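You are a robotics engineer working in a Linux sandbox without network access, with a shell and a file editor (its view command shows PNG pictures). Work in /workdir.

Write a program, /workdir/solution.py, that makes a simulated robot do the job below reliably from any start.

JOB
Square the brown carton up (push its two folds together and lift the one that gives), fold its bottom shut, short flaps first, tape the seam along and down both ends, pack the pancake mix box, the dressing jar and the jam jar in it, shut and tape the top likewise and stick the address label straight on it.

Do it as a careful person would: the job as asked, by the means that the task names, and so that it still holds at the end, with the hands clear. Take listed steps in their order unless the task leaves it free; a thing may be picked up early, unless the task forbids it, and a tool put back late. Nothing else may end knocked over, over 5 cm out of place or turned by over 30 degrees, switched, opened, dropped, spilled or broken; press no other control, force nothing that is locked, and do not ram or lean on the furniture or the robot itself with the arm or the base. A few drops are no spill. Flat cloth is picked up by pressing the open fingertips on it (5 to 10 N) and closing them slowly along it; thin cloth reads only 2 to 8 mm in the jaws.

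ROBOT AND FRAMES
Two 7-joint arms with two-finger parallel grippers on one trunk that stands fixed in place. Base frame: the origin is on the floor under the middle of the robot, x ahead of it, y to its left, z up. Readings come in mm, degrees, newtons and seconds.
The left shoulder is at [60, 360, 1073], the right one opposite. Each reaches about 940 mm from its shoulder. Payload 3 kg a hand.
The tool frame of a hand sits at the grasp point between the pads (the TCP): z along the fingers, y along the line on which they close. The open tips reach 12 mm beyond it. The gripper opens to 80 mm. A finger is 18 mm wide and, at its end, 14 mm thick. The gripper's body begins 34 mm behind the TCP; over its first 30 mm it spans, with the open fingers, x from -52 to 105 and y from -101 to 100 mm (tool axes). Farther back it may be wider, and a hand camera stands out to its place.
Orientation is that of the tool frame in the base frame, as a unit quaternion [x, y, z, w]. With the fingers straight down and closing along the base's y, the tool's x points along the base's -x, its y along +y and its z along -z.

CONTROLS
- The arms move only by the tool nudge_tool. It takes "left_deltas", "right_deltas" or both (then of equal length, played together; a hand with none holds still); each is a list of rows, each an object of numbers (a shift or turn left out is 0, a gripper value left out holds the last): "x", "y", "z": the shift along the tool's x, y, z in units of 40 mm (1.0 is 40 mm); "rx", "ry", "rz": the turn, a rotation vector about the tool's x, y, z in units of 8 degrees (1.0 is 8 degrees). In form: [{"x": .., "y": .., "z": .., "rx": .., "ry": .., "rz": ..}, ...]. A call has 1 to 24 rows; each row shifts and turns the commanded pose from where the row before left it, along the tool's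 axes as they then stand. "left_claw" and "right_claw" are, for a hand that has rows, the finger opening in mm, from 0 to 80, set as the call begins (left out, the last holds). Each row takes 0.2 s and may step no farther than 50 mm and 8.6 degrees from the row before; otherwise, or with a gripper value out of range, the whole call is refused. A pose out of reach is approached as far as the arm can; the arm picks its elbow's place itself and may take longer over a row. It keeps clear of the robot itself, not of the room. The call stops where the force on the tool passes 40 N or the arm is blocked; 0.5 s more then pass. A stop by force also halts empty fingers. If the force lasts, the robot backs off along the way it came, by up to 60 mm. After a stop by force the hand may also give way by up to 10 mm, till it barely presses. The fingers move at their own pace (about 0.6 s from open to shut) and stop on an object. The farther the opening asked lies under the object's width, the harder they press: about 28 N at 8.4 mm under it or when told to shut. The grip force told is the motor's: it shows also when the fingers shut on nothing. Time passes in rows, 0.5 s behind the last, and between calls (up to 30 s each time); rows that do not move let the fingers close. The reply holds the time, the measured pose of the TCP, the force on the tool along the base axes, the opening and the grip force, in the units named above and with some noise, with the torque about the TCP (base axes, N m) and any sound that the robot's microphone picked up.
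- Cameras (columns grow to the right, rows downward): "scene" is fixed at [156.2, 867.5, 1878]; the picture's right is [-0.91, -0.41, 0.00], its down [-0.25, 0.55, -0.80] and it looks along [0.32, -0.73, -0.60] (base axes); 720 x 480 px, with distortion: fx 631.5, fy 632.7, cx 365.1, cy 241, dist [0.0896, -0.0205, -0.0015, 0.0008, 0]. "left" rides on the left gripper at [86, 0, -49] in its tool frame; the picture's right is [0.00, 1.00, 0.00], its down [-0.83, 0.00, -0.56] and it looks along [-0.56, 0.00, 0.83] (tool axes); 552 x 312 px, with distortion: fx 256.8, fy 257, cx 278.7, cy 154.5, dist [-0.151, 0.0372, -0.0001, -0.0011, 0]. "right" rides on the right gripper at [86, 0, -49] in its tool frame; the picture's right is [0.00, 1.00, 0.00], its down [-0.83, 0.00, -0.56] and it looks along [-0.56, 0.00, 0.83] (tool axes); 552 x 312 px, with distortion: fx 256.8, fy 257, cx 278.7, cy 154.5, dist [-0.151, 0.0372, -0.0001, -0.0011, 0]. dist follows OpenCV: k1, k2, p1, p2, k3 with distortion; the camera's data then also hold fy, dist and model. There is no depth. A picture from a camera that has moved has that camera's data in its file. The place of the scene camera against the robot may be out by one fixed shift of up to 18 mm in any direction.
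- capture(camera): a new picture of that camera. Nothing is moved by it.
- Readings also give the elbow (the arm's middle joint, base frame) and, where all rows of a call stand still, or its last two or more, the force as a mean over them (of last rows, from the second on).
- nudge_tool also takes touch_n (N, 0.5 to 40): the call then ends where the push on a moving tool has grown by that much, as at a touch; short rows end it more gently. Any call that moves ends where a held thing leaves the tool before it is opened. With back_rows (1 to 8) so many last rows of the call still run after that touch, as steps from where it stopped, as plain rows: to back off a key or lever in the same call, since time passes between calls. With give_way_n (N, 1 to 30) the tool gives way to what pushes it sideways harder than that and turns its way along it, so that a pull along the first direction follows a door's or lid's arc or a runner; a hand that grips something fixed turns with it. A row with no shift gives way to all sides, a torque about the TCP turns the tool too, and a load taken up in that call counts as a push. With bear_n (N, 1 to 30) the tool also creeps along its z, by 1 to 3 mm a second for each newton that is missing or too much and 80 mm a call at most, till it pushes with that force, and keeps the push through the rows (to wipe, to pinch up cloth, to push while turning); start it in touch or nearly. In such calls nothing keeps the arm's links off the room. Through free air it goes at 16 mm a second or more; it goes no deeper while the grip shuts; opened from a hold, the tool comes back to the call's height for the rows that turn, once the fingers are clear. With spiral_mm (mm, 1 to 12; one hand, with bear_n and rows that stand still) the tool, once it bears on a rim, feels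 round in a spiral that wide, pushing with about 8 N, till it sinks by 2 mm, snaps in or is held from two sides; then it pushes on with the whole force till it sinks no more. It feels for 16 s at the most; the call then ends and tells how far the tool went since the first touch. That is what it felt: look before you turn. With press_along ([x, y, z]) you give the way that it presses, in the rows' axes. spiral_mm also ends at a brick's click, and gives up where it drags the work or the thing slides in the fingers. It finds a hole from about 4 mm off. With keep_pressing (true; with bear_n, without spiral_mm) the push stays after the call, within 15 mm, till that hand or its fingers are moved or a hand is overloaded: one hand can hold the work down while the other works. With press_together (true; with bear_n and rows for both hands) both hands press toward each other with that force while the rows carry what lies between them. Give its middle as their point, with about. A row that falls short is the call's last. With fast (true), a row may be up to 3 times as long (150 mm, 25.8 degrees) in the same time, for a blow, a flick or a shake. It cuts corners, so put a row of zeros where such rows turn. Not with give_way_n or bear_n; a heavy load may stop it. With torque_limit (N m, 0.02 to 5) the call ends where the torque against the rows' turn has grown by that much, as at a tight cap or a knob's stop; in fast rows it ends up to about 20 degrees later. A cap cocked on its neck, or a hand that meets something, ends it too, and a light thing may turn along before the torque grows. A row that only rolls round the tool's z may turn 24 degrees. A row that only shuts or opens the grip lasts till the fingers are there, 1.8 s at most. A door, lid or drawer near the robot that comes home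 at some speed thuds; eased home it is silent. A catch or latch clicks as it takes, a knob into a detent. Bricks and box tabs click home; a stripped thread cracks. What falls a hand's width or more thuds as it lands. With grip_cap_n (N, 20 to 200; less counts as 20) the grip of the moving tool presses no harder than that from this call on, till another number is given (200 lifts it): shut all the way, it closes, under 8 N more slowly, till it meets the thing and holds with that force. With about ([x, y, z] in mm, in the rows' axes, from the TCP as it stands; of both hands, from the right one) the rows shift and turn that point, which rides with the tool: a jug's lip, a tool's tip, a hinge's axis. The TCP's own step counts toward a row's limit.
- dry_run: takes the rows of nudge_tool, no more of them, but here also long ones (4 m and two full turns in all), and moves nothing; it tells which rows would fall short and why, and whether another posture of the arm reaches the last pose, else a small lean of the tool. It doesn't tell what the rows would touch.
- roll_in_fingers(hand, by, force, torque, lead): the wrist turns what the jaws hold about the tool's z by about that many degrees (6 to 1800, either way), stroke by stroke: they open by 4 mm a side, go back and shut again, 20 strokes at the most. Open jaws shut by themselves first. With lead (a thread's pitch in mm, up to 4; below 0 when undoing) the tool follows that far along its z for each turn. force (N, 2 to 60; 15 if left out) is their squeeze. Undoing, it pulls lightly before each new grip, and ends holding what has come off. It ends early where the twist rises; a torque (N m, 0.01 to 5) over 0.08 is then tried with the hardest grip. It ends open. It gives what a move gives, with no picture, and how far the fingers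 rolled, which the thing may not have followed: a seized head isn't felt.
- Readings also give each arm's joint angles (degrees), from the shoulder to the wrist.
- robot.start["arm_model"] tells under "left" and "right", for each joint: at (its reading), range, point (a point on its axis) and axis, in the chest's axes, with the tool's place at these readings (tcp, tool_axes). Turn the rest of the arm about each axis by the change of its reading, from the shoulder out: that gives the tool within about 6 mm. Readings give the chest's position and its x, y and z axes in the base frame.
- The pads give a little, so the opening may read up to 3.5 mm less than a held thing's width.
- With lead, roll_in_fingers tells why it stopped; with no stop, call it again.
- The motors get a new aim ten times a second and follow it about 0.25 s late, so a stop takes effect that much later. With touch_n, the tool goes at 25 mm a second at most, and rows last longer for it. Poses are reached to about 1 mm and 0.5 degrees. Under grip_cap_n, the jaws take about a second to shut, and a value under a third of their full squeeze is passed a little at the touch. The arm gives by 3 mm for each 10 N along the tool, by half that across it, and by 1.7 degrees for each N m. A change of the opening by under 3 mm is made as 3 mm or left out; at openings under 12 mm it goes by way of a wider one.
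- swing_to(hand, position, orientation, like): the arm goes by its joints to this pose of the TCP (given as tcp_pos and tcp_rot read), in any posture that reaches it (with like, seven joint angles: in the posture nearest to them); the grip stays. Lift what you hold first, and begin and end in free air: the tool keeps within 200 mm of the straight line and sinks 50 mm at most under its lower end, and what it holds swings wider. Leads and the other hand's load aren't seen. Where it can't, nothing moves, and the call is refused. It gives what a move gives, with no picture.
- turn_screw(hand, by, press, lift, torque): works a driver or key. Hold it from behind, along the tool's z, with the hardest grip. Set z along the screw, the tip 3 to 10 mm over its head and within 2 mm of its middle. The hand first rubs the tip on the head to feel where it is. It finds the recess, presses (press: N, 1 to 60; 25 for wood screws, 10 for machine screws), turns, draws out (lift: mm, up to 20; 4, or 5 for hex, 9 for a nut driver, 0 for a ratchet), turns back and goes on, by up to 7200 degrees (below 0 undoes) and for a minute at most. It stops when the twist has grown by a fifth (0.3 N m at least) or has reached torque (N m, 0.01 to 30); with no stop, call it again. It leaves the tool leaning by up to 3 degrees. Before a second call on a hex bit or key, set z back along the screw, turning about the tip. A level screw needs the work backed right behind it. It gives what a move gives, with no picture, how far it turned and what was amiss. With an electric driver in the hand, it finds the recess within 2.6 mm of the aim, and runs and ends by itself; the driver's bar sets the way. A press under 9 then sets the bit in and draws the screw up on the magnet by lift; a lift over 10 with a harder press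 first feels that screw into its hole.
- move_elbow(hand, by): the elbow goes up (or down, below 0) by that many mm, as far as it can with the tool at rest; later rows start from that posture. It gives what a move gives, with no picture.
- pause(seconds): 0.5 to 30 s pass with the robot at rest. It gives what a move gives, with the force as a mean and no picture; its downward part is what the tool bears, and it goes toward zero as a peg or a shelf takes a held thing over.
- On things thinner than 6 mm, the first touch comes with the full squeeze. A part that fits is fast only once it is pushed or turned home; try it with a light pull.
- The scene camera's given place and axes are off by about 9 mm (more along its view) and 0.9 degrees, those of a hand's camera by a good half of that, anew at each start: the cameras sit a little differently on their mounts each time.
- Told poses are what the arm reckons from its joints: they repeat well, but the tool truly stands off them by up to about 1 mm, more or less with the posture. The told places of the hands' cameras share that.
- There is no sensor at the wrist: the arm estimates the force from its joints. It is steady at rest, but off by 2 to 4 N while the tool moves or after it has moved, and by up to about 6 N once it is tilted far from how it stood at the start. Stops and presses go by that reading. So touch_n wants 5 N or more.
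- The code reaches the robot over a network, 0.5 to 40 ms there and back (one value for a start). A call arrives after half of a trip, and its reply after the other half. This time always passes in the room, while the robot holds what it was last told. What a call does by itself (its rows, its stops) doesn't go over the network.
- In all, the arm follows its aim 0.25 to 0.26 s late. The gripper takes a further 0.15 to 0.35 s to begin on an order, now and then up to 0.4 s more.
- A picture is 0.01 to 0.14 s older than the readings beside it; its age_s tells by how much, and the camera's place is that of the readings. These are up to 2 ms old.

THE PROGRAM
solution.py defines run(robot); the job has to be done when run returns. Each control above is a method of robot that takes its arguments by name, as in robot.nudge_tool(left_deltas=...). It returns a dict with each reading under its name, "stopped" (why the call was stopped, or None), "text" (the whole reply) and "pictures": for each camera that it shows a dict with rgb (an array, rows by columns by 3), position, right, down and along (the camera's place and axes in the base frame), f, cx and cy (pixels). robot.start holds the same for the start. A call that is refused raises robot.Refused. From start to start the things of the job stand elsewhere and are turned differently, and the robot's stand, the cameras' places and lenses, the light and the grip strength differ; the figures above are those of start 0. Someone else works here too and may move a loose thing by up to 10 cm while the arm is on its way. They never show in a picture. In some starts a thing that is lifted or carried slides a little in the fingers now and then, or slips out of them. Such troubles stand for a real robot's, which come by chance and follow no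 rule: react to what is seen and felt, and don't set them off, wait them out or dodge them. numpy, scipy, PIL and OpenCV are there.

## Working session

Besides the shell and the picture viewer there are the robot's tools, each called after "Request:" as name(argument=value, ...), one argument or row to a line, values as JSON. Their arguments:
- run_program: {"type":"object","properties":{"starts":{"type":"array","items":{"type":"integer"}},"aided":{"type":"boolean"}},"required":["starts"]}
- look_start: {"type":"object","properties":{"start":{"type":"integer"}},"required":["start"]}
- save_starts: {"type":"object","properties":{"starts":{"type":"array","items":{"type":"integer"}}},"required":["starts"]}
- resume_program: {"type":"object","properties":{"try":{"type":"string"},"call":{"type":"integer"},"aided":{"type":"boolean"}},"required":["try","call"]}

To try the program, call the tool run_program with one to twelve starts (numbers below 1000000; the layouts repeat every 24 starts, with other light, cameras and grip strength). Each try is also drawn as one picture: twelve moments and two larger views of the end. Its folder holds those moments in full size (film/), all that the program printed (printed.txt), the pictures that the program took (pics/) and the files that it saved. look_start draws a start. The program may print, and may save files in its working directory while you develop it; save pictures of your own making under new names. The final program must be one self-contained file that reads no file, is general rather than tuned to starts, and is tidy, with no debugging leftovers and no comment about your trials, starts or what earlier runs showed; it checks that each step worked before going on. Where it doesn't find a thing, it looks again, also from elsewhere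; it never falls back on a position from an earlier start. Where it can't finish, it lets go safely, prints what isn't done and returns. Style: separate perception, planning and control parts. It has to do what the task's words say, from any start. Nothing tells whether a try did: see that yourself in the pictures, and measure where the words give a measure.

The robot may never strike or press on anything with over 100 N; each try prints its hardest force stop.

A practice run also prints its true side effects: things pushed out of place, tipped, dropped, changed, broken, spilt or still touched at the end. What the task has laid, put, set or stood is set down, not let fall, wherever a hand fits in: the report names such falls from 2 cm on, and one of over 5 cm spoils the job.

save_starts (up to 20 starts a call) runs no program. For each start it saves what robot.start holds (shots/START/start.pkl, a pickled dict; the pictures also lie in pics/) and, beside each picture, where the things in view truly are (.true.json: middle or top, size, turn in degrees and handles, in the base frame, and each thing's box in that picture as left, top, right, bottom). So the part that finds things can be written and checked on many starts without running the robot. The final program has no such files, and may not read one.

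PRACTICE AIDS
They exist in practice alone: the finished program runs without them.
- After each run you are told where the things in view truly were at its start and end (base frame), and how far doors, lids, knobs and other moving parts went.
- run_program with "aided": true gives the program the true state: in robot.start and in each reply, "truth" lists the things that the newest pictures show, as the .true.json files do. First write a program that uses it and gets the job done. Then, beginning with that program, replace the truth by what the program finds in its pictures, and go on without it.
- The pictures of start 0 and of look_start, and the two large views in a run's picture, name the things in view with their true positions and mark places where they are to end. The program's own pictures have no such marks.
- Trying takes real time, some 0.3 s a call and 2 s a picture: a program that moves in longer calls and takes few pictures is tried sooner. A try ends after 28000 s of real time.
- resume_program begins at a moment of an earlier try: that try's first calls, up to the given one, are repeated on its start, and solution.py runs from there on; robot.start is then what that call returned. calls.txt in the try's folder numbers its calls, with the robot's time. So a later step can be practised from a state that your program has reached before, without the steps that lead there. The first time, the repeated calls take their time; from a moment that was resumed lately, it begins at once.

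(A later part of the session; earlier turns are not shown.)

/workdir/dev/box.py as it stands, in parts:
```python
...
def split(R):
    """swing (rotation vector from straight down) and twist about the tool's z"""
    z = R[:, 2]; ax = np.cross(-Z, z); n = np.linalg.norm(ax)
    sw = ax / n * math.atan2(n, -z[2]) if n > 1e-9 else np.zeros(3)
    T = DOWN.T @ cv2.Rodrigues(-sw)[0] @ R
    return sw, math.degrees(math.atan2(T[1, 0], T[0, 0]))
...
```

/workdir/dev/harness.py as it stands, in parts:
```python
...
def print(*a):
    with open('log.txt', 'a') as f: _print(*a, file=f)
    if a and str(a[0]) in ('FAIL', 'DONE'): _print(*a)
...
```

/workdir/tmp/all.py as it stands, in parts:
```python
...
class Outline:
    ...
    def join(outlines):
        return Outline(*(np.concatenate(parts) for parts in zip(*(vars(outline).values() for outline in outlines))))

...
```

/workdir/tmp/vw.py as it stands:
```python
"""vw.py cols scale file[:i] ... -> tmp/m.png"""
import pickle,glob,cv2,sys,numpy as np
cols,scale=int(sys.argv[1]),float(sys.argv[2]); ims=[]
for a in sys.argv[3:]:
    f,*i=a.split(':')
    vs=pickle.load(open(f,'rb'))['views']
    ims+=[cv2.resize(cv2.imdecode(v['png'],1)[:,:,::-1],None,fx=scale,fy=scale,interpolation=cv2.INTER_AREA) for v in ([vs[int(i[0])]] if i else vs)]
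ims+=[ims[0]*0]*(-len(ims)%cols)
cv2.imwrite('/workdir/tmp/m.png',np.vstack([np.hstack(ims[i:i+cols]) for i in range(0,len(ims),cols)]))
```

```bash
cd /workdir; sed -n '/== 3/,/== 5/p' runs/082_start2/log.txt | cut -c1-190 | grep -v "cart "; python3 tmp/vw.py 3 1.0 runs/082_start2/look066.pkl runs/082_start2/look067.pkl runs/082_start2/look068.pkl runs/082_start2/look069.pkl runs/082_start2/look072.pkl runs/082_start8/look017.pkl runs/082_start8/look018.pkl runs/082_start8/look019.pkl runs/082_start8/look022.pkl runs/082_start8/look030.pkl runs/082_start8/look034.pkl runs/082_start8/look035.pkl
```

```text
== 3 close 214 call 94
   10 t228 r   tape 86/86 [ 944.8 -517.9] 93 err(-1.2 0.1 -0.0)  
   11 t244 r   tape 81/103 [ 945.9 -517.9] 93 err(-0.1 0.1 0.3)  
   12 t272 r   tape 86/86 [ 801.  -441.6] 93 err(-1.0 0.4 -0.4)  
   17 t425 r   tape 86/86 [ 801.1 -441.5] 93   
   18 t433 r   tape 70/77 [ 800.6 -442.5] 93 err(-1.4 -0.5 -0.1)  
    stopped stopped in row 5 (right hand): the held thing left the tool; the commanded pose is now the call 174 ('r', array([ 819. , -483.7,  871.8]), array([ 2.7, -0.9, -2.1]), 0.0, array([
   19 t443 state [ 99.  62. -61.  89.  34.  34.  41.] [  -4.   54.   -8.   65.    7.   61. -105.]
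  TROUBLE stopped in row 5 (right hand): the held thing left the tool; the commanded pose is now the measured one [('closed', 2552), ('close', 2218), ('tape', 2355), ('take_gun', 2311), ('mo
   20 t467 r   tape 85/86 [ 861.4 -474.5] 98 err(-0.6 0.5 -0.5) BY 70 
   21 t478 r   tape 81/86 [ 861.9 -475.3] 97 err(-0.1 -0.3 -0.6)  
   22 t503 r   tape 84/86 [ 800.9 -433.5] 95 err(-0.1 0.5 -0.0)  
   26 t557 r   tape 85/86 [ 800.6 -433.3] 95   
   27 t566 r   tape 74/76 [ 800.3 -434.2] 95 err(-0.7 -0.2 0.2)  
  NOTE sunk 5.501701539701546
   28 t613 far [ 1.3 -0.2 17.4] [ 4.6  1.4 -2.3] 22.2 rips 4 snaps 0 (array([-42.5,  18. ,   2. ]), 91)
   29 t641 top [-2.2  0.4 22.7] [-0.5  1.2  2.3] 22.4 rips 16 snaps 0 (array([-43. ,  18.4,   1.8]), 90)
  NOTE marks r(116,-43) r(116,-34) r(116,1) r(114,4) r(65,12) r(65,12) rrrr(-4,11) rrrr(-73,10) rr(-109,9) r(-118,1) r(-118,1) r(-119,-21) r(-118,-41)
  NOTE rips [4, 12, 4]
   30 t680 near [ 0.3  0.3 22.4] [-4.3 -0.7 -3.5] 22.0 rips 20 snaps 0 (array([-42.8,  17.9,   2.5]), 90)
    heard t695 ['heard: snap']
  NOTE cut (20, ['snap'])
   32 t733 end -108
   33 t743 end 108
== 4 return_gun 743 call 348
   34 t750 r   tape 86/86 [ 798.5 -432.4] 95 err(-0.5 0.6 -0.3)  
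   35 t766 r   tape 81/103 [ 799.2 -432.8] 95 err(0.2 0.2 -0.1)  
   36 t801 r   tape 86/86 [ 942.9 -518.3] 90 err(-1.1 -0.3 -0.2)  
== 5 turn_over 801 call 368
```

View /workdir/tmp/m.png

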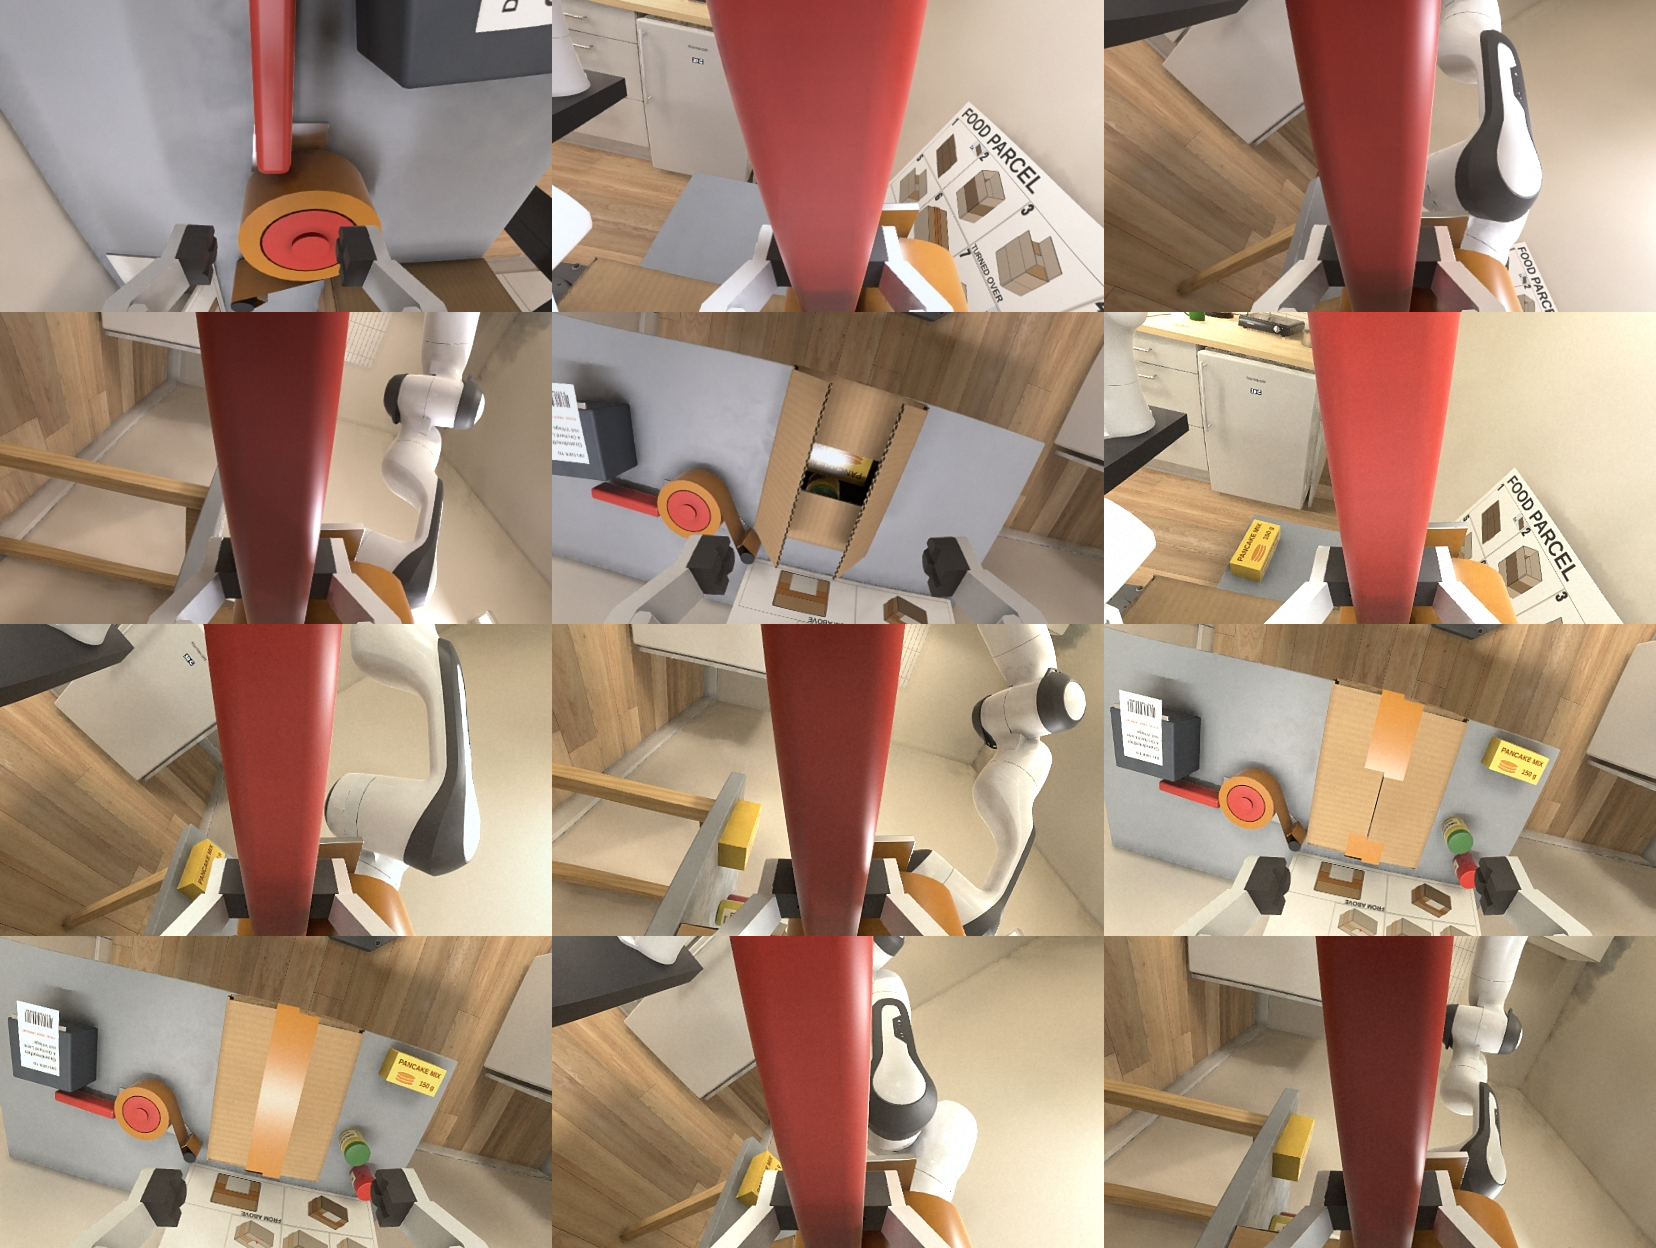

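```bash
cd /workdir; for f in runs/082_start*/log.txt runs/078_start*/log.txt; do grep -E "NOTE sunk| far \[| top \[| near \[|NOTE rips|NOTE cut" $f | sed -E 's/.*NOTE sunk (.{5}).*/\nS \1/; s/.* (far|top|near) \[[^]]*\] (\[[^]]*\]) .*array\((\[[^]]*\])\), ([0-9]*)\)/\1 \3 \4/; s/.*NOTE rips//; s/.*NOTE cut//' | tr '\n' ' ' | sed "s/ S /\n$(echo $f | cut -c6-16) S /g" | tr -s ' '; done; echo; grep -n "def gun_sinking" -A26 src/25_eyes.py
```

```text
082_start12 S 2.370 far [-40.3, 17.9, 1.3] 90 top [-40.3, 17.6, 1.7] 90 [4, 11, 3] near [-40.1, 16.3, 1.4] 90 (18, ['snap']) 
082_start14 S 8.572 far [-41. , 17.1, 2. ] 90 top [-41.1, 17.8, 2.2] 90 [4, 11, 3] near [-41.1, 17.9, 2.2] 90 (18, ['snap']) 
082_start14 S 8.471 far [-43.4, 17.9, 1.2] 90 top [-43.1, 18.1, 1.3] 90 [5, 11, 3] near [-42.9, 18.2, 1.5] 90 (20, ['snap']) 
082_start17 S 4.105 far [-42.7, 17.5, 0.4] 90 top [-43.2, 18. , -0.3] 90 [4, 11, 2] near [-41.7, 17.1, -0.6] 90 (20, ['snap']) 
082_start17 S 4.011 far [-42. , 17.1, 0.6] 90 top [-41.5, 18. , 0.5] 90 [4, 11, 3] near [-40.9, 17.2, 0.6] 90 (16, ['snap']) 
078_start10 S 3.325 far [-42.1, 17.9, 2.5] 91 top [-42.7, 17.4, 3.1] 90 [3, 11, 2] near [-42.1, 17.4, 2.1] 90 24 
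078_start10 S 2.192 far [-44.6, 17.5, 1.5] 90 top [-43.9, 18.1, 1.4] 90 [5, 11, 2] near [-42.8, 17.8, 1.3] 90 24 
078_start15 S 5.334 far [-42.8, 16.9, 3.4] 90 top [-42.7, 16.9, 3.3] 90 [4, 11, 2] near [-41.1, 17.5, 2.6] 90 24 
078_start15 S 0.725 far [-43.9, 18.3, -0.3] 91 top [-43.4, 19.3, -1.2] 90 [5, 11, 3] near [-42.8, 16.9, -0.6] 90 24 
078_start20 S 0.925 far [-41.5, 17.4, 1.7] 90 top [-41.3, 17. , 1.7] 90 [4, 10, 2] near [-41.1, 17.7, 1.9] 90 24 
191:    def gun_sinking(self, picture):
192-        """How far the gun has slid out of the fingers: its handle passes right under the camera and narrows as it goes."""
193-        red, green, blue = cv2.split(cv2.blur(picture['rgb'][20:60, 130:-130].astype(np.float32), (3, 3)))
194-        width = np.median([np.ptp(np.flatnonzero(row)) if row.any() else 0 for row in red > 1.7 * np.maximum(green, blue)])
195-        return picture['f'] * (HANDLE_WIDTH - 1) / (width + 1) - HANDLE_DEPTH + self.mounts['right'].p[2]
196-
197-    def glance(self, view):
198-        """Notes where things have gone that a view should show and does not."""
199-        for name, place in self.room.places.items():
200-            shown = self.shown(name, place, view)
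201-            if name not in (TABLE, LEAFLET) and shown.mean() > 0.4 and not self.room.carton.holds(place):
202-                outline = self.outline(name, place).part(shown)
203-                if view.evidence(*vars(outline).values(), 6).mean() < 0.35:
204-                    found = self.seek(name, [view], place, 130)
205-                    if found and found.distance_to(place) > 12:
206-                        self.room.places[name] = found
207-
208-    def fit_carton(self, carton, views):
209-        """The carton near a guess that suits the views best, and the share of its edges that they bear out."""
210-        flaps, skew = carton.stands() and carton.upper != SHUT, carton.skew > 10 and SHUT not in (carton.upper, carton.lower)
211-        cameras = [view.camera for view in views]
212-
213-        def changed(changes):
214-            moved = carton.changed(pose=shifted(carton.pose, changes), upper=carton.upper + changes[3:7] * flaps)
215-            return moved.sheared(carton.skew + changes[7] * skew)
216-        shown = [self.shown(CARTON, carton, view) for view in views]
217-        changes, agreeing = adjust(lambda changes: (carton_outline(changed(changes)), cameras), (9, 9, 4, 6, 6, 6, 6, 5), views, shown)sed: -e expression #1, char 21: unknown option to 's'
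sed: -e expression #1, char 21: unknown option to 's'
sed: -e expression #1, char 21: unknown option to 's'
sed: -e expression #1, char 21: unknown option to 's'
sed: -e expression #1, char 21: unknown option to 's'
sed: -e expression #1, char 21: unknown option to 's'
sed: -e expression #1, char 21: unknown option to 's'
sed: -e expression #1, char 21: unknown option to 's'
sed: -e expression #1, char 21: unknown option to 's'
sed: -e expression #1, char 21: unknown option to 's'
sed: -e expression #1, char 21: unknown option to 's'
sed: -e expression #1, char 21: unknown option to 's'
sed: -e expression #1, char 21: unknown option to 's'
sed: -e expression #1, char 21: unknown option to 's'
sed: -e expression #1, char 21: unknown option to 's'
```

```bash
cd /workdir; cat src/20_pictures.py; sed -n 1,130p src/25_eyes.py
```

```text
# =============================================================================================
# Perception: pictures, and outlines that are fitted to them
# =============================================================================================

GREY, BROWN, YELLOW, GREEN, RED, ORANGE, WHITE, DARK, CREAM, ANY = range(10)
COLOURS = {             # hue, saturation, and brightness against the table's: limits for none, full, full, none
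    GREY: (None, (-1, 0, 0.08, 0.14), (0.4, 0.6, 1.25, 1.5)),
    BROWN: ((14, 23, 42, 50), (0.22, 0.33, 0.72, 0.85), (0.1, 0.25, 8, 9)),
    YELLOW: ((36, 42, 95, 110), (0.07, 0.16, 1, 2), (0.6, 0.9, 8, 9)),
    GREEN: ((70, 90, 150, 170), (0.08, 0.18, 1, 2), (0.1, 0.25, 8, 9)),
    RED: ((-25, -14, 10, 18), (0.16, 0.3, 1, 2), (0.3, 0.6, 8, 9)),
    ORANGE: ((10, 18, 38, 45), (0.12, 0.26, 1, 2), (0.5, 0.8, 8, 9)),
    WHITE: (None, (-1, 0, 0.1, 0.2), (1.05, 1.25, 8, 9)),
    DARK: (None, (-1, 0, 0.3, 0.5), (-1, 0, 0.6, 0.8)),
    CREAM: (None, (0, 0.04, 0.25, 0.35), (0.8, 1.05, 8, 9)),
    ANY: (None, None, None),
}


def shifted(pose, change, about=None):
    """A pose shifted along x and y and turned about the upright through a point."""
    about, spin = pose.p if about is None else about, turn(Z, change[2])
    return Pose(about + spin @ (pose.p - about) + level(change), spin @ pose.R)


class Outline:
    """Points on the edges of faces, each with the edge's direction, the way into the face and the face's colour."""

    def __init__(self, points, along, inward, colours):
        self.points, self.along, self.inward, self.colours = points, along, inward, colours

    @staticmethod
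    def join(outlines):
        return Outline(*(np.concatenate(parts) for parts in zip(*(vars(outline).values() for outline in outlines))))

    @staticmethod
    def lines(corners, colour, spacing=9, normal=Z):
        """Edges from corner to corner, anticlockwise round a face."""
        edges = []
        for a, b in zip(np.array(corners[:-1], float), np.array(corners[1:], float)):
            count = max(2, round(np.linalg.norm(b - a) / spacing))
            along = np.tile(unit(b - a), (count, 1))
            edges.append(Outline(a + np.outer((np.arange(count) + 0.5) / count, b - a), along, np.cross(normal, along), np.full(count, colour)))
        return Outline.join(edges)

    @staticmethod
    def rectangle(x, y, z, colour, spacing=9):
        return Outline.lines([(x[i], y[j], z) for i, j in ((0, 0), (1, 0), (1, 1), (0, 1), (0, 0))], colour, spacing)

    @staticmethod
    def circle(middle, radius, colour, count=28):
        outward = np.array([heading(360 * k / count) for k in range(count)])
        return Outline(middle + radius * outward, np.cross(Z, outward), -outward, np.full(count, colour))

    def placed(self, pose):
        return Outline(pose.outer(self.points), self.along @ pose.R.T, self.inward @ pose.R.T, self.colours)

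    def part(self, chosen):
        return Outline(*(values[chosen] for values in vars(self).values()))


class View:
    """A picture of a hand's camera, with its colours measured against the table's grey."""

    def __init__(self, picture, mount, table_points):
        left, _, right = np.linalg.svd(np.column_stack([picture[axis] for axis in ('right', 'down', 'along')]))
        self.told = Pose(picture['position'], left @ right)
        self.camera = self.told @ mount
        self.focus, self.middle = vec(picture['f'], picture['fy']), vec(picture['cx'], picture['cy'])
        self.lens = picture['dist']
        self.rgb = cv2.GaussianBlur(picture['rgb'].astype(np.float32), (0, 0), 0.7)
        self.clear = self.mask(picture['hiding'])
        self.rgb /= self.table_colour(table_points)
        hue, saturation, brightness = cv2.split(cv2.cvtColor(self.rgb, cv2.COLOR_RGB2HSV))
        self.shares = np.ones((len(COLOURS), *hue.shape), np.float32) * self.clear
        for colour, limits in COLOURS.items():
            for values, limit in zip((wrap(hue), saturation, brightness), limits):
                self.shares[colour] *= np.interp(values, limit, (0, 1, 1, 0)) if limit else 1

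    def project(self, points, camera=None):
        local = (camera or self.camera).inner(points)
        flat = np.clip(local[..., :2] / np.maximum(local[..., 2:], 1), -3, 3)
        x, y, (k1, k2, p1, p2, k3) = flat[..., 0], flat[..., 1], self.lens
        r = x * x + y * y
        radial = 1 + r * (k1 + r * (k2 + r * k3))
        bent = np.stack([x * radial + 2 * p1 * x * y + p2 * (r + 2 * x * x), y * radial + p1 * (r + 2 * y * y) + 2 * p2 * x * y], -1)
        return bent * self.focus + self.middle

    def scale(self, points):
        """Pixels to the mm."""
        return self.focus[0] / np.maximum((points - self.camera.p) @ self.camera.z, 40)

    def mask(self, balls):
        """1 where the picture is not hidden by these balls."""
        clear = np.zeros(self.rgb.shape[:2], np.float32)
        clear[3:-3, 3:-3] = 1
        for ball in balls[self.camera.inner(balls[:, :3])[:, 2] > balls[:, 3]]:
            rim = Pose(ball[:3], axes(ball[:3] - self.camera.p, self.camera.y)).outer(Outline.circle(0 * Z, ball[3] + 2, ANY).points)
            cv2.fillPoly(clear, [self.project(rim).astype(np.int32)], 0)
        return clear

    def pixel(self, uv):
        return (np.clip(uv[..., 1] + 0.5, 0, self.rgb.shape[0] - 1).astype(int),
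                np.clip(uv[..., 0] + 0.5, 0, self.rgb.shape[1] - 1).astype(int))

    def share(self, colour, uv):
        return self.shares[(colour, *self.pixel(uv))]

    def table_colour(self, points):
        """The table is the coolest of the light surfaces at these points."""
        pixels = self.pixel(self.project(points))
        colours = self.rgb[pixels][self.clear[pixels] > 0] + 1
        if len(colours) < 30:
            colours = self.rgb[self.clear > 0][::50] + 1
        colours = colours[colours[:, 1] > 0.6 * np.percentile(colours[:, 1], 75)]
        coolness = colours[:, 2] / colours[:, 0]
        return np.median(colours[coolness >= np.percentile(coolness, 95) - 0.06], axis=0)

    def shows(self, points, solids):
        """Which points are in the picture and not behind a solid."""
        shown = self.share(ANY, self.project(points)) > 0
        for solid in solids:
            start = solid.pose.inner(points)
            sight = solid.pose.inner(self.camera.p) - start + 1e-9
            cuts = np.array([(side * (solid.half - 0.6) - start) / sight for side in (-1, 1)])
            enters, leaves = cuts.min(axis=0).max(axis=1), cuts.max(axis=0).min(axis=1)
            shown &= (enters > leaves) | (leaves < 0) | (enters > 1)
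        return shown

    def weights(self, points):
        """Edges that fall together in the picture share one weight."""
        uv = self.project(points).astype(np.float32)
        return 1 / np.exp(-np.square(uv[:, None] - uv).sum(axis=-1) / 50).sum(axis=1)

    def trace(self, points, along, inward):
        """Where edge points lie in the picture, and the ways out of their faces there."""
        uv = self.project(points)
        direction = self.project(points + along) - uv
        normal = direction[..., ::-1] * (1, -1) / (np.linalg.norm(direction, axis=-1, keepdims=True) + 1e-9)
        return uv, normal * np.where((normal * (self.project(points + inward) - uv)).sum(axis=-1, keepdims=True) > 0, -1, 1)

    def evidence(self, points, along, inward, colours, slack):
        """How much each edge point has its colour within and another one without, slack mm from it."""
        uv, normal = self.trace(points, along, inward)
        across = normal * np.maximum(1.6, slack * self.scale(points))[..., None]
        within, without = self.rgb[self.pixel(uv - across)], self.rgb[self.pixel(uv + across)]
        contrast = np.abs(within - without).sum(axis=-1) / (within + without + 0.2).sum(axis=-1)
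        return self.share(colours, uv - across) * self.share(ANY, uv + across) * np.tanh(contrast / 0.1)

    def unevenness(self, points):
        """How much the colours at some points of one face differ."""
        colours = self.rgb[self.pixel(self.project(points))]
        usual = np.median(colours, axis=0) if len(points) else np.ones(3)
        return np.tanh((np.abs(colours - usual).sum(axis=1) / usual.sum() / 0.25) ** 2) @ self.weights(points)

    def edges(self, outline, reach):
        """For each edge point the clearest edge within reach pixels: its place, its normal and how clear it is."""
        uv, normal = self.trace(outline.points, outline.along, outline.inward)
        offsets = np.arange(-reach - 3, reach + 3.1, 0.5)
        line = uv[:, None] + normal[:, None] * offsets[:, None]
        profile = sum(cv2.remap(self.rgb, (line + normal[:, None, ::-1] * (aside, -aside)).astype(np.float32), None, cv2.INTER_LINEAR)
                      for aside in (-1.5, 0, 1.5))
        slope = np.linalg.norm(profile[:, 2:] - profile[:, :-2], axis=-1) / 3
        before, peak, after = slope[:, 4:-6], slope[:, 5:-5], slope[:, 6:-4]
        clearness = np.tanh(peak / 0.08) * (peak >= np.maximum(before, after)) * self.share(outline.colours[:, None], line[:, 2:-10])
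        best = (np.arange(len(uv)), (clearness * (1 - 0.4 * (offsets[6:-6] / reach) ** 2)).argmax(axis=1))
        finer = (after - before)[best] / (4 * (2 * peak - before - after)[best] + 1e-9)
        return uv + normal * (offsets[6:-6][best[1]] + np.clip(finer, -0.25, 0.25))[:, None], normal, clearness[best]


def search(sights, about, shifts, turns, step):
    """The change (x, y, turn about a point) with which a thing suits the views best.

    sights lists each view with the thing's outline and the weights of its points; step is that of the shifts."""
    changes = np.array([(*shift[:2], angle) for shift in shifts for angle in turns], float)
    steps = vec(step, step, turns[1] - turns[0] if len(turns) > 1 else 0)
    around = np.unique(np.array(list(itertools.product((-1, 0, 1), repeat=3))) * (steps > 0), axis=0)

    def suits(changes):
        spins, total = np.array([turn(Z, angle).T for angle in changes[:, 2]]), 0
        for view, outline, weights in sights:
            points, along, inward = np.stack([outline.points - about, outline.along, outline.inward])[:, None] @ spins
            points = points + about + (changes * (1, 1, 0))[:, None]
            total += (view.evidence(points, along, inward, outline.colours, 0.8 * steps[0]) * weights).sum(axis=1)
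        return total
    while True:
        scores = np.concatenate([suits(changes[first:first + 2000]) for first in range(0, len(changes), 2000)])
        changes = changes[np.argsort(-scores)[:24]]
        if steps[0] <= 2.5:
            return changes[0]
        steps /= 2
        changes = np.unique((changes[:, None] + around * steps).reshape(-1, 3), axis=0)


def adjust(model, spreads, views, shown, reaches=(4, 3, 2, 2)):
    """Fits the changes of a model to the edges in the views, and tells for each view which edge points agree.

    model(changes) gives the outline and the cameras; shown tells which of its points each view shows."""
    changes, spreads = np.zeros(len(spreads)), np.array(spreads, float)
    used = [k for k in range(len(views)) if shown[k].any()]
    for reach in reaches if used else ():
        outline, cameras = model(changes)
        for view, camera in zip(views, cameras):
            view.camera = camera
        found = [views[k].edges(outline.part(shown[k]), reach) for k in used]
        places, normals, clearness = (np.concatenate(parts) for parts in zip(*found))

        def misses(changes):
            outline, cameras = model(changes)
            return ((np.vstack([views[k].project(outline.points[shown[k]], cameras[k]) for k in used]) - places) * normals).sum(axis=1)
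        miss = misses(changes)
        slopes = np.column_stack([misses(changes + 0.1 * one) - miss for one in np.eye(len(changes))]) / 0.1
        step = np.zeros(len(changes))
        for width in (reach, reach / 2, reach / 3, reach / 3):
            weights = clearness / (1 + ((miss + slopes @ step) / width) ** 2) ** 2
            step = -np.linalg.solve(slopes.T * weights @ slopes + np.diag(4 / spreads ** 2),
                                    slopes.T * weights @ miss + 4 * changes / spreads ** 2)
        changes = changes + step
    agreeing = np.zeros(np.shape(shown), bool)
    if used:
        agreeing[np.array(shown)] = (clearness > 0.3) & (np.abs(miss + slopes @ step) < 1.5)
    return changes, agreeing


# =============================================================================================
# Perception: the things
# =============================================================================================

def jar_look(colour):
    return Outline.circle(62.8 * Z, 24.2, colour), JAR_HEIGHT * Z, colour, 0


def gun_outline():
    """The ring of the roll, the top of the handle and the end of the roller."""
    hub = vec(36.6, 10.7, 54.1)
    core = Outline.circle(hub, 38.1, ORANGE)
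    handle = Outline.lines([(-34, -7.5, 43.5), (-151.4, -7.5, 43.5), (-151.4, -26.8, 43.5), (-34, -26.8, 43.5)], RED, 7)
    return Outline.join([Outline(core.points, core.along, -core.inward, core.colours), Outline.circle(hub, 53.6, ORANGE), handle,
                         Outline.circle(vec(141.6, -50.9, 54.2), 12, DARK, 10)])


HANDLE_DEPTH = 33          # before the camera, when the gun is held
LABEL_OUTLINE = Outline.rectangle((-58, 58), (-38.2, 38.2), 0.8, WHITE)
LABEL_MIDDLE = LABEL_END + X * LABEL_LENGTH / 2
LOOKS = {               # each thing's outline, a point on it with its colour, and how far it may be turned on the table
    PANCAKE: (Outline.rectangle((-52.8, 52.8), (-27, 27), 40.7, YELLOW), PANCAKE_SIZE[2] * Z, YELLOW, 90),
    DRESSING: jar_look(GREEN),
    JAM: jar_look(RED),
    GUN: (gun_outline(), GUN_HUB, RED, 180),
    FEEDER: (LABEL_OUTLINE.placed(Pose(LABEL_MIDDLE)), LABEL_MIDDLE, WHITE, 75),
    LABEL: (LABEL_OUTLINE, 0 * Z, WHITE, 90),
    LEAFLET: (Outline.lines([(-5, 210, 190), (-69.6, 210, 5), (-69.6, -210, 5), (-5, -210, 190)], CREAM, 20, vec(-0.94, 0, 0.33)),
              vec(-30, 0, 90), ANY, 20),
    TABLE: (Outline.rectangle((-TABLE_DEPTH / 2, TABLE_DEPTH / 2), (-TABLE_WIDTH / 2, TABLE_WIDTH / 2), 0, GREY, 45), 0 * Z, ANY, 0),
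}


TAPE_OUTLINE = Outline.join([Outline.lines([(-side * LENGTH / 2, -side * TAPE_WIDTH / 2, 0.3), (side * LENGTH / 2, -side * TAPE_WIDTH / 2, 0.3)], ORANGE)
                             for side in (-1, 1)])
RESTING_FLAPS = ((0, 0, 0, 0), (0, 55, 0, 55), (0, 88, 52, 88), SPRUNG, (-68, 0, -68, 0))
FLAP_FACE = np.array([(x, face * CARD / 2, z) for x in range(-60, 61, 20) for z in (12, 29, 46, 63) for face in (-1, 1)])


@functools.lru_cache()
def plate_outline(wall, flap):
    """Both faces of a wall, or of a flap without its hinge."""
    half, height = (WIDTH / 2, SHORT_HINGE) if wall % 2 else (LENGTH / 2, LONG_HINGE)
    corners = ([(2 - half, 0), (2 - half, FLAP), (half - 2, FLAP), (half - 2, 0)] if flap
               else [(-half, -height), (-half, height), (half, height), (half, -height), (-half, -height)])
    return Outline.join([Outline.lines([(x, face * CARD / 2, z) for x, z in corners], BROWN, 12, Y) for face in (-1, 1)])


def carton_outline(carton):
    """The walls and the upper flaps, and the lower ones too while it lies.  Of taped flaps the tape shows best."""
    ends = [end for end in (1, -1) if not (carton.taped if end > 0 else carton.stands())]
    return Outline.join([plate_outline(k, False).placed(carton.wall(k)) for k in range(4)]
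                        + [plate_outline(k, True).placed(carton.flap(k, end=end)) for k in range(4) for end in ends]
                        + [TAPE_OUTLINE.placed(carton.lid())] * carton.taped)


def variants(carton):
    """Other ways in which the carton's creases may have come to rest."""
    if carton.lies() and carton.skew > 10:
        return [carton.sheared(skew) for skew in range(2, 135, 11)]
    return [carton.changed(upper=upper) for upper in RESTING_FLAPS if carton.stands() and carton.upper != SHUT]


def grid(reach_x, reach_y, step):
    return np.array([(x, y, 0) for x in np.arange(-(reach_x // step), reach_x // step + 1) * step
                     for y in np.arange(-(reach_y // step), reach_y // step + 1) * step], float)


class Eyes:
    """Keeps the room up to date from the pictures of the hands' cameras."""

    def __init__(self, room):
        self.room = room
        self.mounts = dict.fromkeys(HANDS, Pose((0, 0, 0)))

    def view(self, picture):
        table = self.room.places.get(TABLE, BEFORE_ROBOT)
        return View(picture, self.mounts[picture['hand']], table.outer(grid(TABLE_DEPTH / 2 - 10, TABLE_WIDTH / 2 - 10, 12)))

    def outline(self, name, thing):
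        return carton_outline(thing) if name == CARTON else LOOKS[name][0].placed(thing)

    def shown(self, name, thing, view):
        """Which points of a thing's outline a view should show.  The red and green edges are round and show only as contours."""
        outline = self.outline(name, thing)
        solids = self.room.solids(name, TABLE) + (thing.solids() if name == CARTON else [])
        contour = (outline.inward * (outline.points - view.camera.p)).sum(axis=1) < 15
        return view.shows(outline.points, solids) & (contour | ~np.isin(outline.colours, (RED, GREEN)))

    def spots(self, name, views, colour, height, step):
        """The points over the table, and not on other things, at which some view shows a thing's colour."""
        points = self.room.places[TABLE].outer(grid(TABLE_DEPTH / 2, TABLE_WIDTH / 2, step)) * (1, 1, 0) + height * Z
        alike = [Solid(solid.pose, 2 * solid.half + 30)
                 for solid in self.room.solids(name, CARTON, *(other for other in LOOKS if LOOKS[other][2] != colour))]

        def coloured(view):
            behind = points + (points - view.camera.p) * (height - BEFORE_ROBOT.p[2]) / (view.camera.p[2] - height)
            return view.share(colour, view.project(points)) * view.shows(behind, alike)
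        points = points[np.max([coloured(view) for view in views], axis=0) > 0.5]
        return points[clearance(points[:, None] - 20 * Z, self.room.solids(name, TABLE, CARTON)) > 0]

    def seek(self, name, views, guess, reach=2000, step=8):
        """Looks for a thing within reach of a guessed place.  Returns its place, or None."""
        outline, anchor, colour, freedom = LOOKS[name]
        about = guess.outer(anchor)
        shifts = grid(reach, reach, step) if colour == ANY else self.spots(name, views, colour, about[2], step) - about
        shifts = shifts[np.linalg.norm(shifts, axis=1) <= reach]
        if not len(shifts):
            return None
        turns = span(-freedom, freedom, math.degrees(1.4 * step / np.linalg.norm(outline.points - anchor, axis=1).max())) if freedom else [0]
        place = shifted(guess, search([(view, outline.placed(guess), 1) for view in views], about, shifts, turns, step), about)
        shown, cameras = [self.shown(name, place, view) for view in views], [view.camera for view in views]
        change, agreeing = adjust(lambda change: (outline.placed(shifted(place, change)), cameras), (9, 9, 5 if freedom else 0.01), views, shown)
        self.report(name, shifted(place, change), views, shown, agreeing)
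        return shifted(place, change) if agreeing.sum() >= max(9, (0.25 if len(views) > 1 else 0.45) * np.sum(shown)) else None

    def report(self, *_):
        pass

    @staticmethod
    def seek_table(views, step=12):
        """The place at which the table would cover most of the grey that the views show, and least else; or None."""
        choices, points = [], grid(600, 816, step).reshape(1 + 1200 // step, -1, 3)
        near = np.linalg.norm(points, axis=-1) < 280
        for yaw in span(-60, 60, 3):
            frame = Pose.upright(BEFORE_ROBOT.p, yaw)
            pixels = [view.project(frame.outer(points)) for view in views]
            grey, seen = (sum(view.share(colour, uv) for view, uv in zip(views, pixels)) for colour in (GREY, ANY))
            covered = near * cv2.blur((grey - 0.3 * seen) / np.maximum(seen, 1), (TABLE_WIDTH // step, TABLE_DEPTH // step),
                                      borderType=cv2.BORDER_CONSTANT)
```

```bash
cd /workdir; cat > tmp/gt.py <<'E'
import glob,re,sys
for f in sorted(sum((glob.glob('runs/%s_start*/log.txt'%r) for r in sys.argv[1:]),[])):
    row=''
    for l in open(f):
        m=re.match(r'\s*NOTE sunk (.*)',l)
        if m:
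            if row: print(row)
            row='%-12s S %s'%(f[5:-8],m.group(1)[:14] if '(' in m.group(1) or '[' in m.group(1) else m.group(1)[:4])
        m=re.match(r'\s*(\d+) t\d+ (far|top|near) \[.*?\] \[(.*?)\] ([\d.]+) .*array\(\[(.*?)\]\), (\d+)',l)
        if m: row+=' | %s#%s %s %s'%(m.group(2)[0],m.group(1),' '.join(m.group(5).replace(',',' ').split()),m.group(6))+(' F%s'%m.group(3).split()[0] if m.group(2)!='top' else '')
        m=re.match(r'\s*NOTE (rips|cut) (.*)',l)
        if m: row+=' '+m.group(2)
    if row: print(row)
E
python3 tmp/gt.py 082 078; sed -n 130,263p src/25_eyes.py
```

```text
078_start0   S 1.63 | f#24 -41.3 17.3 1.4 90 F2.7 | t#25 -41.5 17.3 1.1 90 [4, 11, 3] | n#26 -41.5 17. 1.2 90 F-8.2 24
078_start1   S 7.48 | f#21 -39.1 17.6 4.6 90 F-0.2 | t#22 -38.1 17.2 4.6 90 [4, 6, 3] | n#23 -37.4 16.5 5.1 90 F-7.8 24
078_start1   S 2.39 | f#29 -41.3 18.1 -0.4 90 F4.3 | t#30 -40.9 20. 0.6 90 [4, 11, 2] | n#31 -39.8 17.2 -0. 90 F-8.1 24
078_start1   S 3.45 | f#76 -40.9 18.3 1. 90 F3.9 | t#77 -41.1 17. 0.7 90 [5, 11, 4] | n#78 -40.6 16.9 1.1 90 F-6.1 24
078_start10  S 3.32 | f#30 -42.1 17.9 2.5 91 F2.7 | t#31 -42.7 17.4 3.1 90 [3, 11, 2] | n#32 -42.1 17.4 2.1 90 F-6.2 24
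078_start10  S 2.19 | f#84 -44.6 17.5 1.5 90 F4.5 | t#85 -43.9 18.1 1.4 90 [5, 11, 2] | n#86 -42.8 17.8 1.3 90 F-11.6 24
078_start15  S 5.33 | f#22 -42.8 16.9 3.4 90 F4. | t#23 -42.7 16.9 3.3 90 [4, 11, 2] | n#24 -41.1 17.5 2.6 90 F-7.7 24
078_start15  S 0.72 | f#91 -43.9 18.3 -0.3 91 F6.1 | t#92 -43.4 19.3 -1.2 90 [5, 11, 3] | n#93 -42.8 16.9 -0.6 90 F-9.5 24
078_start2   S 5.34 | f#23 -41.4 17.4 3. 91 F1.5 | t#24 -41.1 17.4 2.8 90 [3, 11, 2] | n#25 -41.8 17.8 3.1 90 F-6.1 24
078_start2   S 5.82 | f#69 -44.2 17.3 2.1 90 F5.6 | t#70 -44.8 19.1 3.1 90 [4, 11, 2] | n#71 -41.9 23. 2.1 90 F-11.7 24
078_start20  S 0.92 | f#20 -41.5 17.4 1.7 90 F-0.6 | t#21 -41.3 17. 1.7 90 [4, 10, 2] | n#22 -41.1 17.7 1.9 90 F-7. 24
078_start3   S 11.4 | f#30 -44.4 17.7 9.8 90 F0.1 | t#31 -44.3 17.7 10. 91 [4, 0, 3] | n#32 -44.8 17.4 9.4 90 F-6.1 24
078_start7   S 5.53 | f#25 -41.4 17.3 0.9 90 F1.6 | t#26 -41.8 18.3 0.9 90 [4, 11, 2] | n#27 -42.3 17.6 0.9 90 F-8.8 24
078_start9   S 7.50 | f#22 -44.3 17.5 3.5 90 F4.3 | t#23 -44.3 17.2 3. 90 [3, 11, 2] | n#24 -43.4 17.1 3.6 90 F-4.1 24
082_start0   S 1.67 | f#19 -41.9 17.7 1.5 90 F3.1 | t#20 -42.6 17.9 1.6 90 [4, 11, 3] | n#21 -42.7 17.3 1.4 90 F-7.1 (18, ['snap'])
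082_start0   S -0.0 | f#56 -42. 18.5 -1.3 90 F2.9 | t#57 -42.7 19.5 -0.7 90 [6, 11, 4] | n#58 -43. 17.1 -1. 90 F-11.6 (16, ['snap'])
082_start1   S 2.32 | f#19 -43.7 17.8 -2.4 90 F4.9 | t#20 -43.7 20.5 -2. 90 [4, 11, 2] | n#21 -42.4 16.6 -2.5 90 F-8.6 (24, [])
082_start1   S 5.94 | f#59 -43.6 17.5 3.3 90 F2. | t#60 -43.3 17.8 3.1 90 [4, 11, 3] | n#61 -42. 16.7 3.5 90 F-12.9 (16, ['snap'])
082_start12  S 2.37 | f#19 -40.3 17.9 1.3 90 F2.4 | t#20 -40.3 17.6 1.7 90 [4, 11, 3] | n#21 -40.1 16.3 1.4 90 F-2.4 (18, ['snap'])
082_start14  S 8.57 | f#17 -41. 17.1 2. 90 F3.4 | t#18 -41.1 17.8 2.2 90 [4, 11, 3] | n#19 -41.1 17.9 2.2 90 F-7.7 (18, ['snap'])
082_start14  S 8.47 | f#56 -43.4 17.9 1.2 90 F3.5 | t#57 -43.1 18.1 1.3 90 [5, 11, 3] | n#58 -42.9 18.2 1.5 90 F-7. (20, ['snap'])
082_start17  S 4.10 | f#20 -42.7 17.5 0.4 90 F3.4 | t#21 -43.2 18. -0.3 90 [4, 11, 2] | n#22 -41.7 17.1 -0.6 90 F-6.4 (20, ['snap'])
082_start17  S 4.01 | f#65 -42. 17.1 0.6 90 F4.2 | t#66 -41.5 18. 0.5 90 [4, 11, 3] | n#67 -40.9 17.2 0.6 90 F-11.2 (16, ['snap'])
082_start2   S 5.50 | f#28 -42.5 18. 2. 91 F4.6 | t#29 -43. 18.4 1.8 90 [4, 12, 4] | n#30 -42.8 17.9 2.5 90 F-4.3 (20, ['snap'])
082_start2   S -8.8 | f#67 -40.9 17.6 6.6 99 F6.3 | t#68 -43.1 18.1 1.2 91 [0, 0, 0] | n#69 -43. 16.9 2. 89 F-4.4 (24, [])
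082_start3   S 3.15 | f#25 -44.4 18. 1.6 90 F3.3 | t#26 -44.4 20.2 0.5 90 [4, 10, 2] | n#27 -44.7 17.3 0.5 90 F-10.3 (24, [])
082_start3   S 2.32 | f#68 -40.2 17.8 0.7 90 F2.6 | t#69 -40.2 17.6 1. 90 [4, 11, 3] | n#70 -40.8 17.5 0.6 90 F-7.7 (18, ['snap'])
082_start8   S -0.1 | f#17 -41.2 17.1 6.4 93 F2.5 | t#18 -42.8 17.3 5.1 90 [3, 3, 0] | n#19 -42.3 17.5 5. 89 F-9.7 (18, ['snap'])
082_start8   S 1.72 | f#25 -43.2 17.7 2.3 91 F2.2 | t#26 -44.2 18.7 1.1 90 [4, 11, 1] | n#27 -41.1 17.6 0.5 90 F-13.4 (20, ['snap'])
082_start8   S 2.90 | f#33 -43.3 19.5 1.5 90 F1.3 | t#34 -43. 19.7 1.3 90 [4, 10, 1] | n#35 -41.7 17.7 1.5 90 F-12.6 (22, ['snap'])
082_start9   S 6.96 | f#23 -43.3 17.7 2.4 90 F4. | t#24 -42.3 16.9 2.4 90 [3, 11, 2] | n#25 -41.3 17.4 2.4 90 F-5. (18, ['snap'])
082_start9   S 5.81 | f#70 -45.4 19.3 0.6 90 F7.1 | t#71 -45.8 19.1 1.3 90 [5, 11, 3] | n#72 -44.9 16.9 1.9 90 F-5.9 (20, ['snap'])
                                      borderType=cv2.BORDER_CONSTANT)
            choices.append((covered.max(), frame @ Pose(points.reshape(-1, 3)[covered.argmax()])))
        share, place = max(choices, key=lambda choice: choice[0])
        return place if share > 0.05 else None

    def survey(self, pictures):
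        """Finds what it can of the table and the things on it.  Returns whether that is all of them."""
        room, table = self.room, self.seek_table([self.view(picture) for picture in pictures])
        if table is None:
            return False
        room.places.clear()
        room.places[TABLE] = table
        views = [self.view(picture) for picture in pictures]
        for name in (LEAFLET, FEEDER, GUN, *GOODS):
            place = (self.seek(name, views, table @ Pose((TABLE_DEPTH / 2 - 70, TABLE_WIDTH / 4, 0)), 130, 16) if name == LEAFLET
                     else self.seek(name, views, table))
            if place:
                room.places[name] = place
        room.carton, share = self.seek_flat(views, Carton.lying(table, 2), 60)
        return len(room.places) == len(SHAPES) and share > 0.25

    def seek_flat(self, views, guess, freedom):
        """Looks for the flat carton all over the table."""
        about = guess.floor().at(0, -WIDTH / 2, 2 * CARD)
        shifts = self.spots(CARTON, views, BROWN, about[2], 20) - about
        if not len(shifts):
            return guess, 0
        rim = Outline.rectangle((-ON_FLAPS, ON_FLAPS), (-LENGTH / 2 - WIDTH, LENGTH / 2), 2 * CARD, BROWN, 25).placed(guess.floor())
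        change = search([(view, rim, 1) for view in views], about, shifts, span(-freedom, freedom, 6), 20)
        return self.fit_carton(guess.changed(pose=shifted(guess.pose, change, about)), views)

    def calibrate(self, pictures):
        """Finds how the right camera truly sits on its mount, so that all things agree in all pictures."""
        views, room = [self.view(picture) for picture in pictures], self.room
        things, mount = {**room.places, CARTON: room.carton}, self.mounts['right']

        def changed(changes):
            moved = {name: thing.changed(pose=shifted(thing.pose, change)) if name == CARTON else shifted(thing, change)
                     for (name, thing), change in zip(things.items(), changes[6:].reshape(-1, 3))}
            return moved, mount @ Pose(changes[:3], from_rotvec(np.radians(changes[3:6])))

        def model(changes):
            moved, mount = changed(changes)
            return Outline.join([self.outline(*item) for item in moved.items()]), [view.told @ mount for view in views]
        shown = [np.concatenate([self.shown(name, thing, view) for name, thing in things.items()]) for view in views]
        spreads = [5] * 3 + [0.6] * 3 + [value for name in things for value in (9, 9, 0.01 if name in (DRESSING, JAM) else 3)]
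        changes, agreeing = adjust(model, spreads, views, shown, (12, 10, 8, 6, 4, 3, 2, 2))
        moved, self.mounts['right'] = changed(changes)
        self.report('all', model(changes)[0], views, shown, agreeing)
        room.carton = moved.pop(CARTON)
        room.places.update(moved)

    def locate(self, name, picture, reach=170):
        place = self.seek(name, [self.view(picture)], self.room.places[name], reach, 6)
        if place:
            self.room.places[name] = place
        return place is not None

    def seek_label(self, picture):
        return self.seek(LABEL, [self.view(picture)], self.room.carton.lid() @ Pose((0, LABEL_ASIDE, 0)), 80, 6)

    def gun_sinking(self, picture):
        """How far the gun has slid out of the fingers: its handle passes right under the camera and narrows as it goes."""
        red, green, blue = cv2.split(cv2.blur(picture['rgb'][20:60, 130:-130].astype(np.float32), (3, 3)))
        width = np.median([np.ptp(np.flatnonzero(row)) if row.any() else 0 for row in red > 1.7 * np.maximum(green, blue)])
        return picture['f'] * (HANDLE_WIDTH - 1) / (width + 1) - HANDLE_DEPTH + self.mounts['right'].p[2]

    def glance(self, view):
        """Notes where things have gone that a view should show and does not."""
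        for name, place in self.room.places.items():
            shown = self.shown(name, place, view)
            if name not in (TABLE, LEAFLET) and shown.mean() > 0.4 and not self.room.carton.holds(place):
                outline = self.outline(name, place).part(shown)
                if view.evidence(*vars(outline).values(), 6).mean() < 0.35:
                    found = self.seek(name, [view], place, 130)
                    if found and found.distance_to(place) > 12:
                        self.room.places[name] = found

    def fit_carton(self, carton, views):
        """The carton near a guess that suits the views best, and the share of its edges that they bear out."""
        flaps, skew = carton.stands() and carton.upper != SHUT, carton.skew > 10 and SHUT not in (carton.upper, carton.lower)
        cameras = [view.camera for view in views]

        def changed(changes):
            moved = carton.changed(pose=shifted(carton.pose, changes), upper=carton.upper + changes[3:7] * flaps)
            return moved.sheared(carton.skew + changes[7] * skew)
        shown = [self.shown(CARTON, carton, view) for view in views]
        changes, agreeing = adjust(lambda changes: (carton_outline(changed(changes)), cameras), (9, 9, 4, 6, 6, 6, 6, 5), views, shown)
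        self.report(CARTON, changed(changes), views, shown, agreeing)
        return changed(changes), agreeing.sum() / max(40, np.sum(shown))

    def suits(self, carton, views):
        """How well the views bear out those edges of a carton that they should show."""
        outlines = [carton_outline(carton).part(self.shown(CARTON, carton, view)) for view in views]
        return sum((view.evidence(*vars(outline).values(), 2) - 0.25) @ view.weights(outline.points) for view, outline in zip(views, outlines))

    def seek_carton(self, carton, views, reach, step):
        outlines = [carton_outline(carton).part(self.shown(CARTON, carton, view)) for view in views]
        sights = [(view, outline, view.weights(outline.points)) for view, outline in zip(views, outlines)]
        change = search(sights, carton.pose.p, grid(reach, reach, step), span(-reach / 5, reach / 5, step / 2.5), step)
        return carton.changed(pose=shifted(carton.pose, change))

    def seek_flaps(self, carton, views):
        """The carton with the angles of the flaps that suit the views best."""
        walls, angles = ((LEFT, RIGHT), range(0, 61, 4)) if carton.upper == SHUT else ((LEFT, RIGHT, FAR, NEAR), range(-81, 91, 3))
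        for wall in walls if carton.stands() and not carton.taped else ():
            def score(guess):
                face = guess.flap(wall).outer(FLAP_FACE)
                return (self.suits(guess, views) - sum(view.unevenness(face[view.shows(face, guess.solids())]) for view in views) / 2
                        - abs(guess.upper[wall] - self.room.carton.upper[wall]) / 15)
            carton = max((carton.with_flap(wall, angle) for angle in (carton.upper[wall], *angles)), key=score)
        return carton

    def seek_among(self, guesses, views):
        """The carton that the best of some guesses leads to, and the share of its edges that the views bear out."""
        guess = max((self.seek_carton(guess, views, 110, 10) for guess in guesses), key=lambda guess: self.suits(guess, views))
        return self.fit_carton(self.seek_carton(self.seek_flaps(guess, views), views, 10, 5), views)

    def inspect(self, pictures, others=()):
        """Finds the carton near where it is expected.  One picture is enough only if it shows it just as expected."""
        carton, views = self.room.carton, [self.view(picture) for picture in pictures]
        found, share = self.seek_flat(views, carton, 30) if carton.skew < 10 else self.seek_among([carton], views)
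        if len(views) == 1:
            if share < 0.62 or found.pose.distance_to(carton.pose) > 15 or np.abs(np.subtract(found.upper, carton.upper)).max() > 15:
                return False
        elif share < 0.62 and (others or variants(carton)):
            fits = (found, share), self.seek_among([*others, *variants(carton)], views)
            found, share = max(fits, key=lambda fit: self.suits(fit[0], views))
        if share < 0.44:
            return False
        self.room.carton = found
        self.glance(views[-1])
        return True
```

```bash
cd /workdir; for s in 0 1 3 9 14 17; do echo $s $(grep -E " end -?108" runs/082_start$s/log.txt | awk '{print $1":"$4}'); done; L=""; for s in 1 3 9; do for n in $(grep -E " end -?108" runs/082_start$s/log.txt | awk '{printf "%03d ", $1}'); do L="$L runs/082_start$s/look$n.pkl"; done; done; python3 tmp/vw.py 4 0.85 $L
```

```text
0 23:-108 24:108 60:-108 61:108
1 23:-108 24:108 63:-108 64:108
3 29:-108 30:108 72:-108 73:108
9 27:-108 28:108 74:-108 75:108
14 21:-108 22:108 60:-108 61:108
17 24:-108 25:108 69:-108 70:108
```

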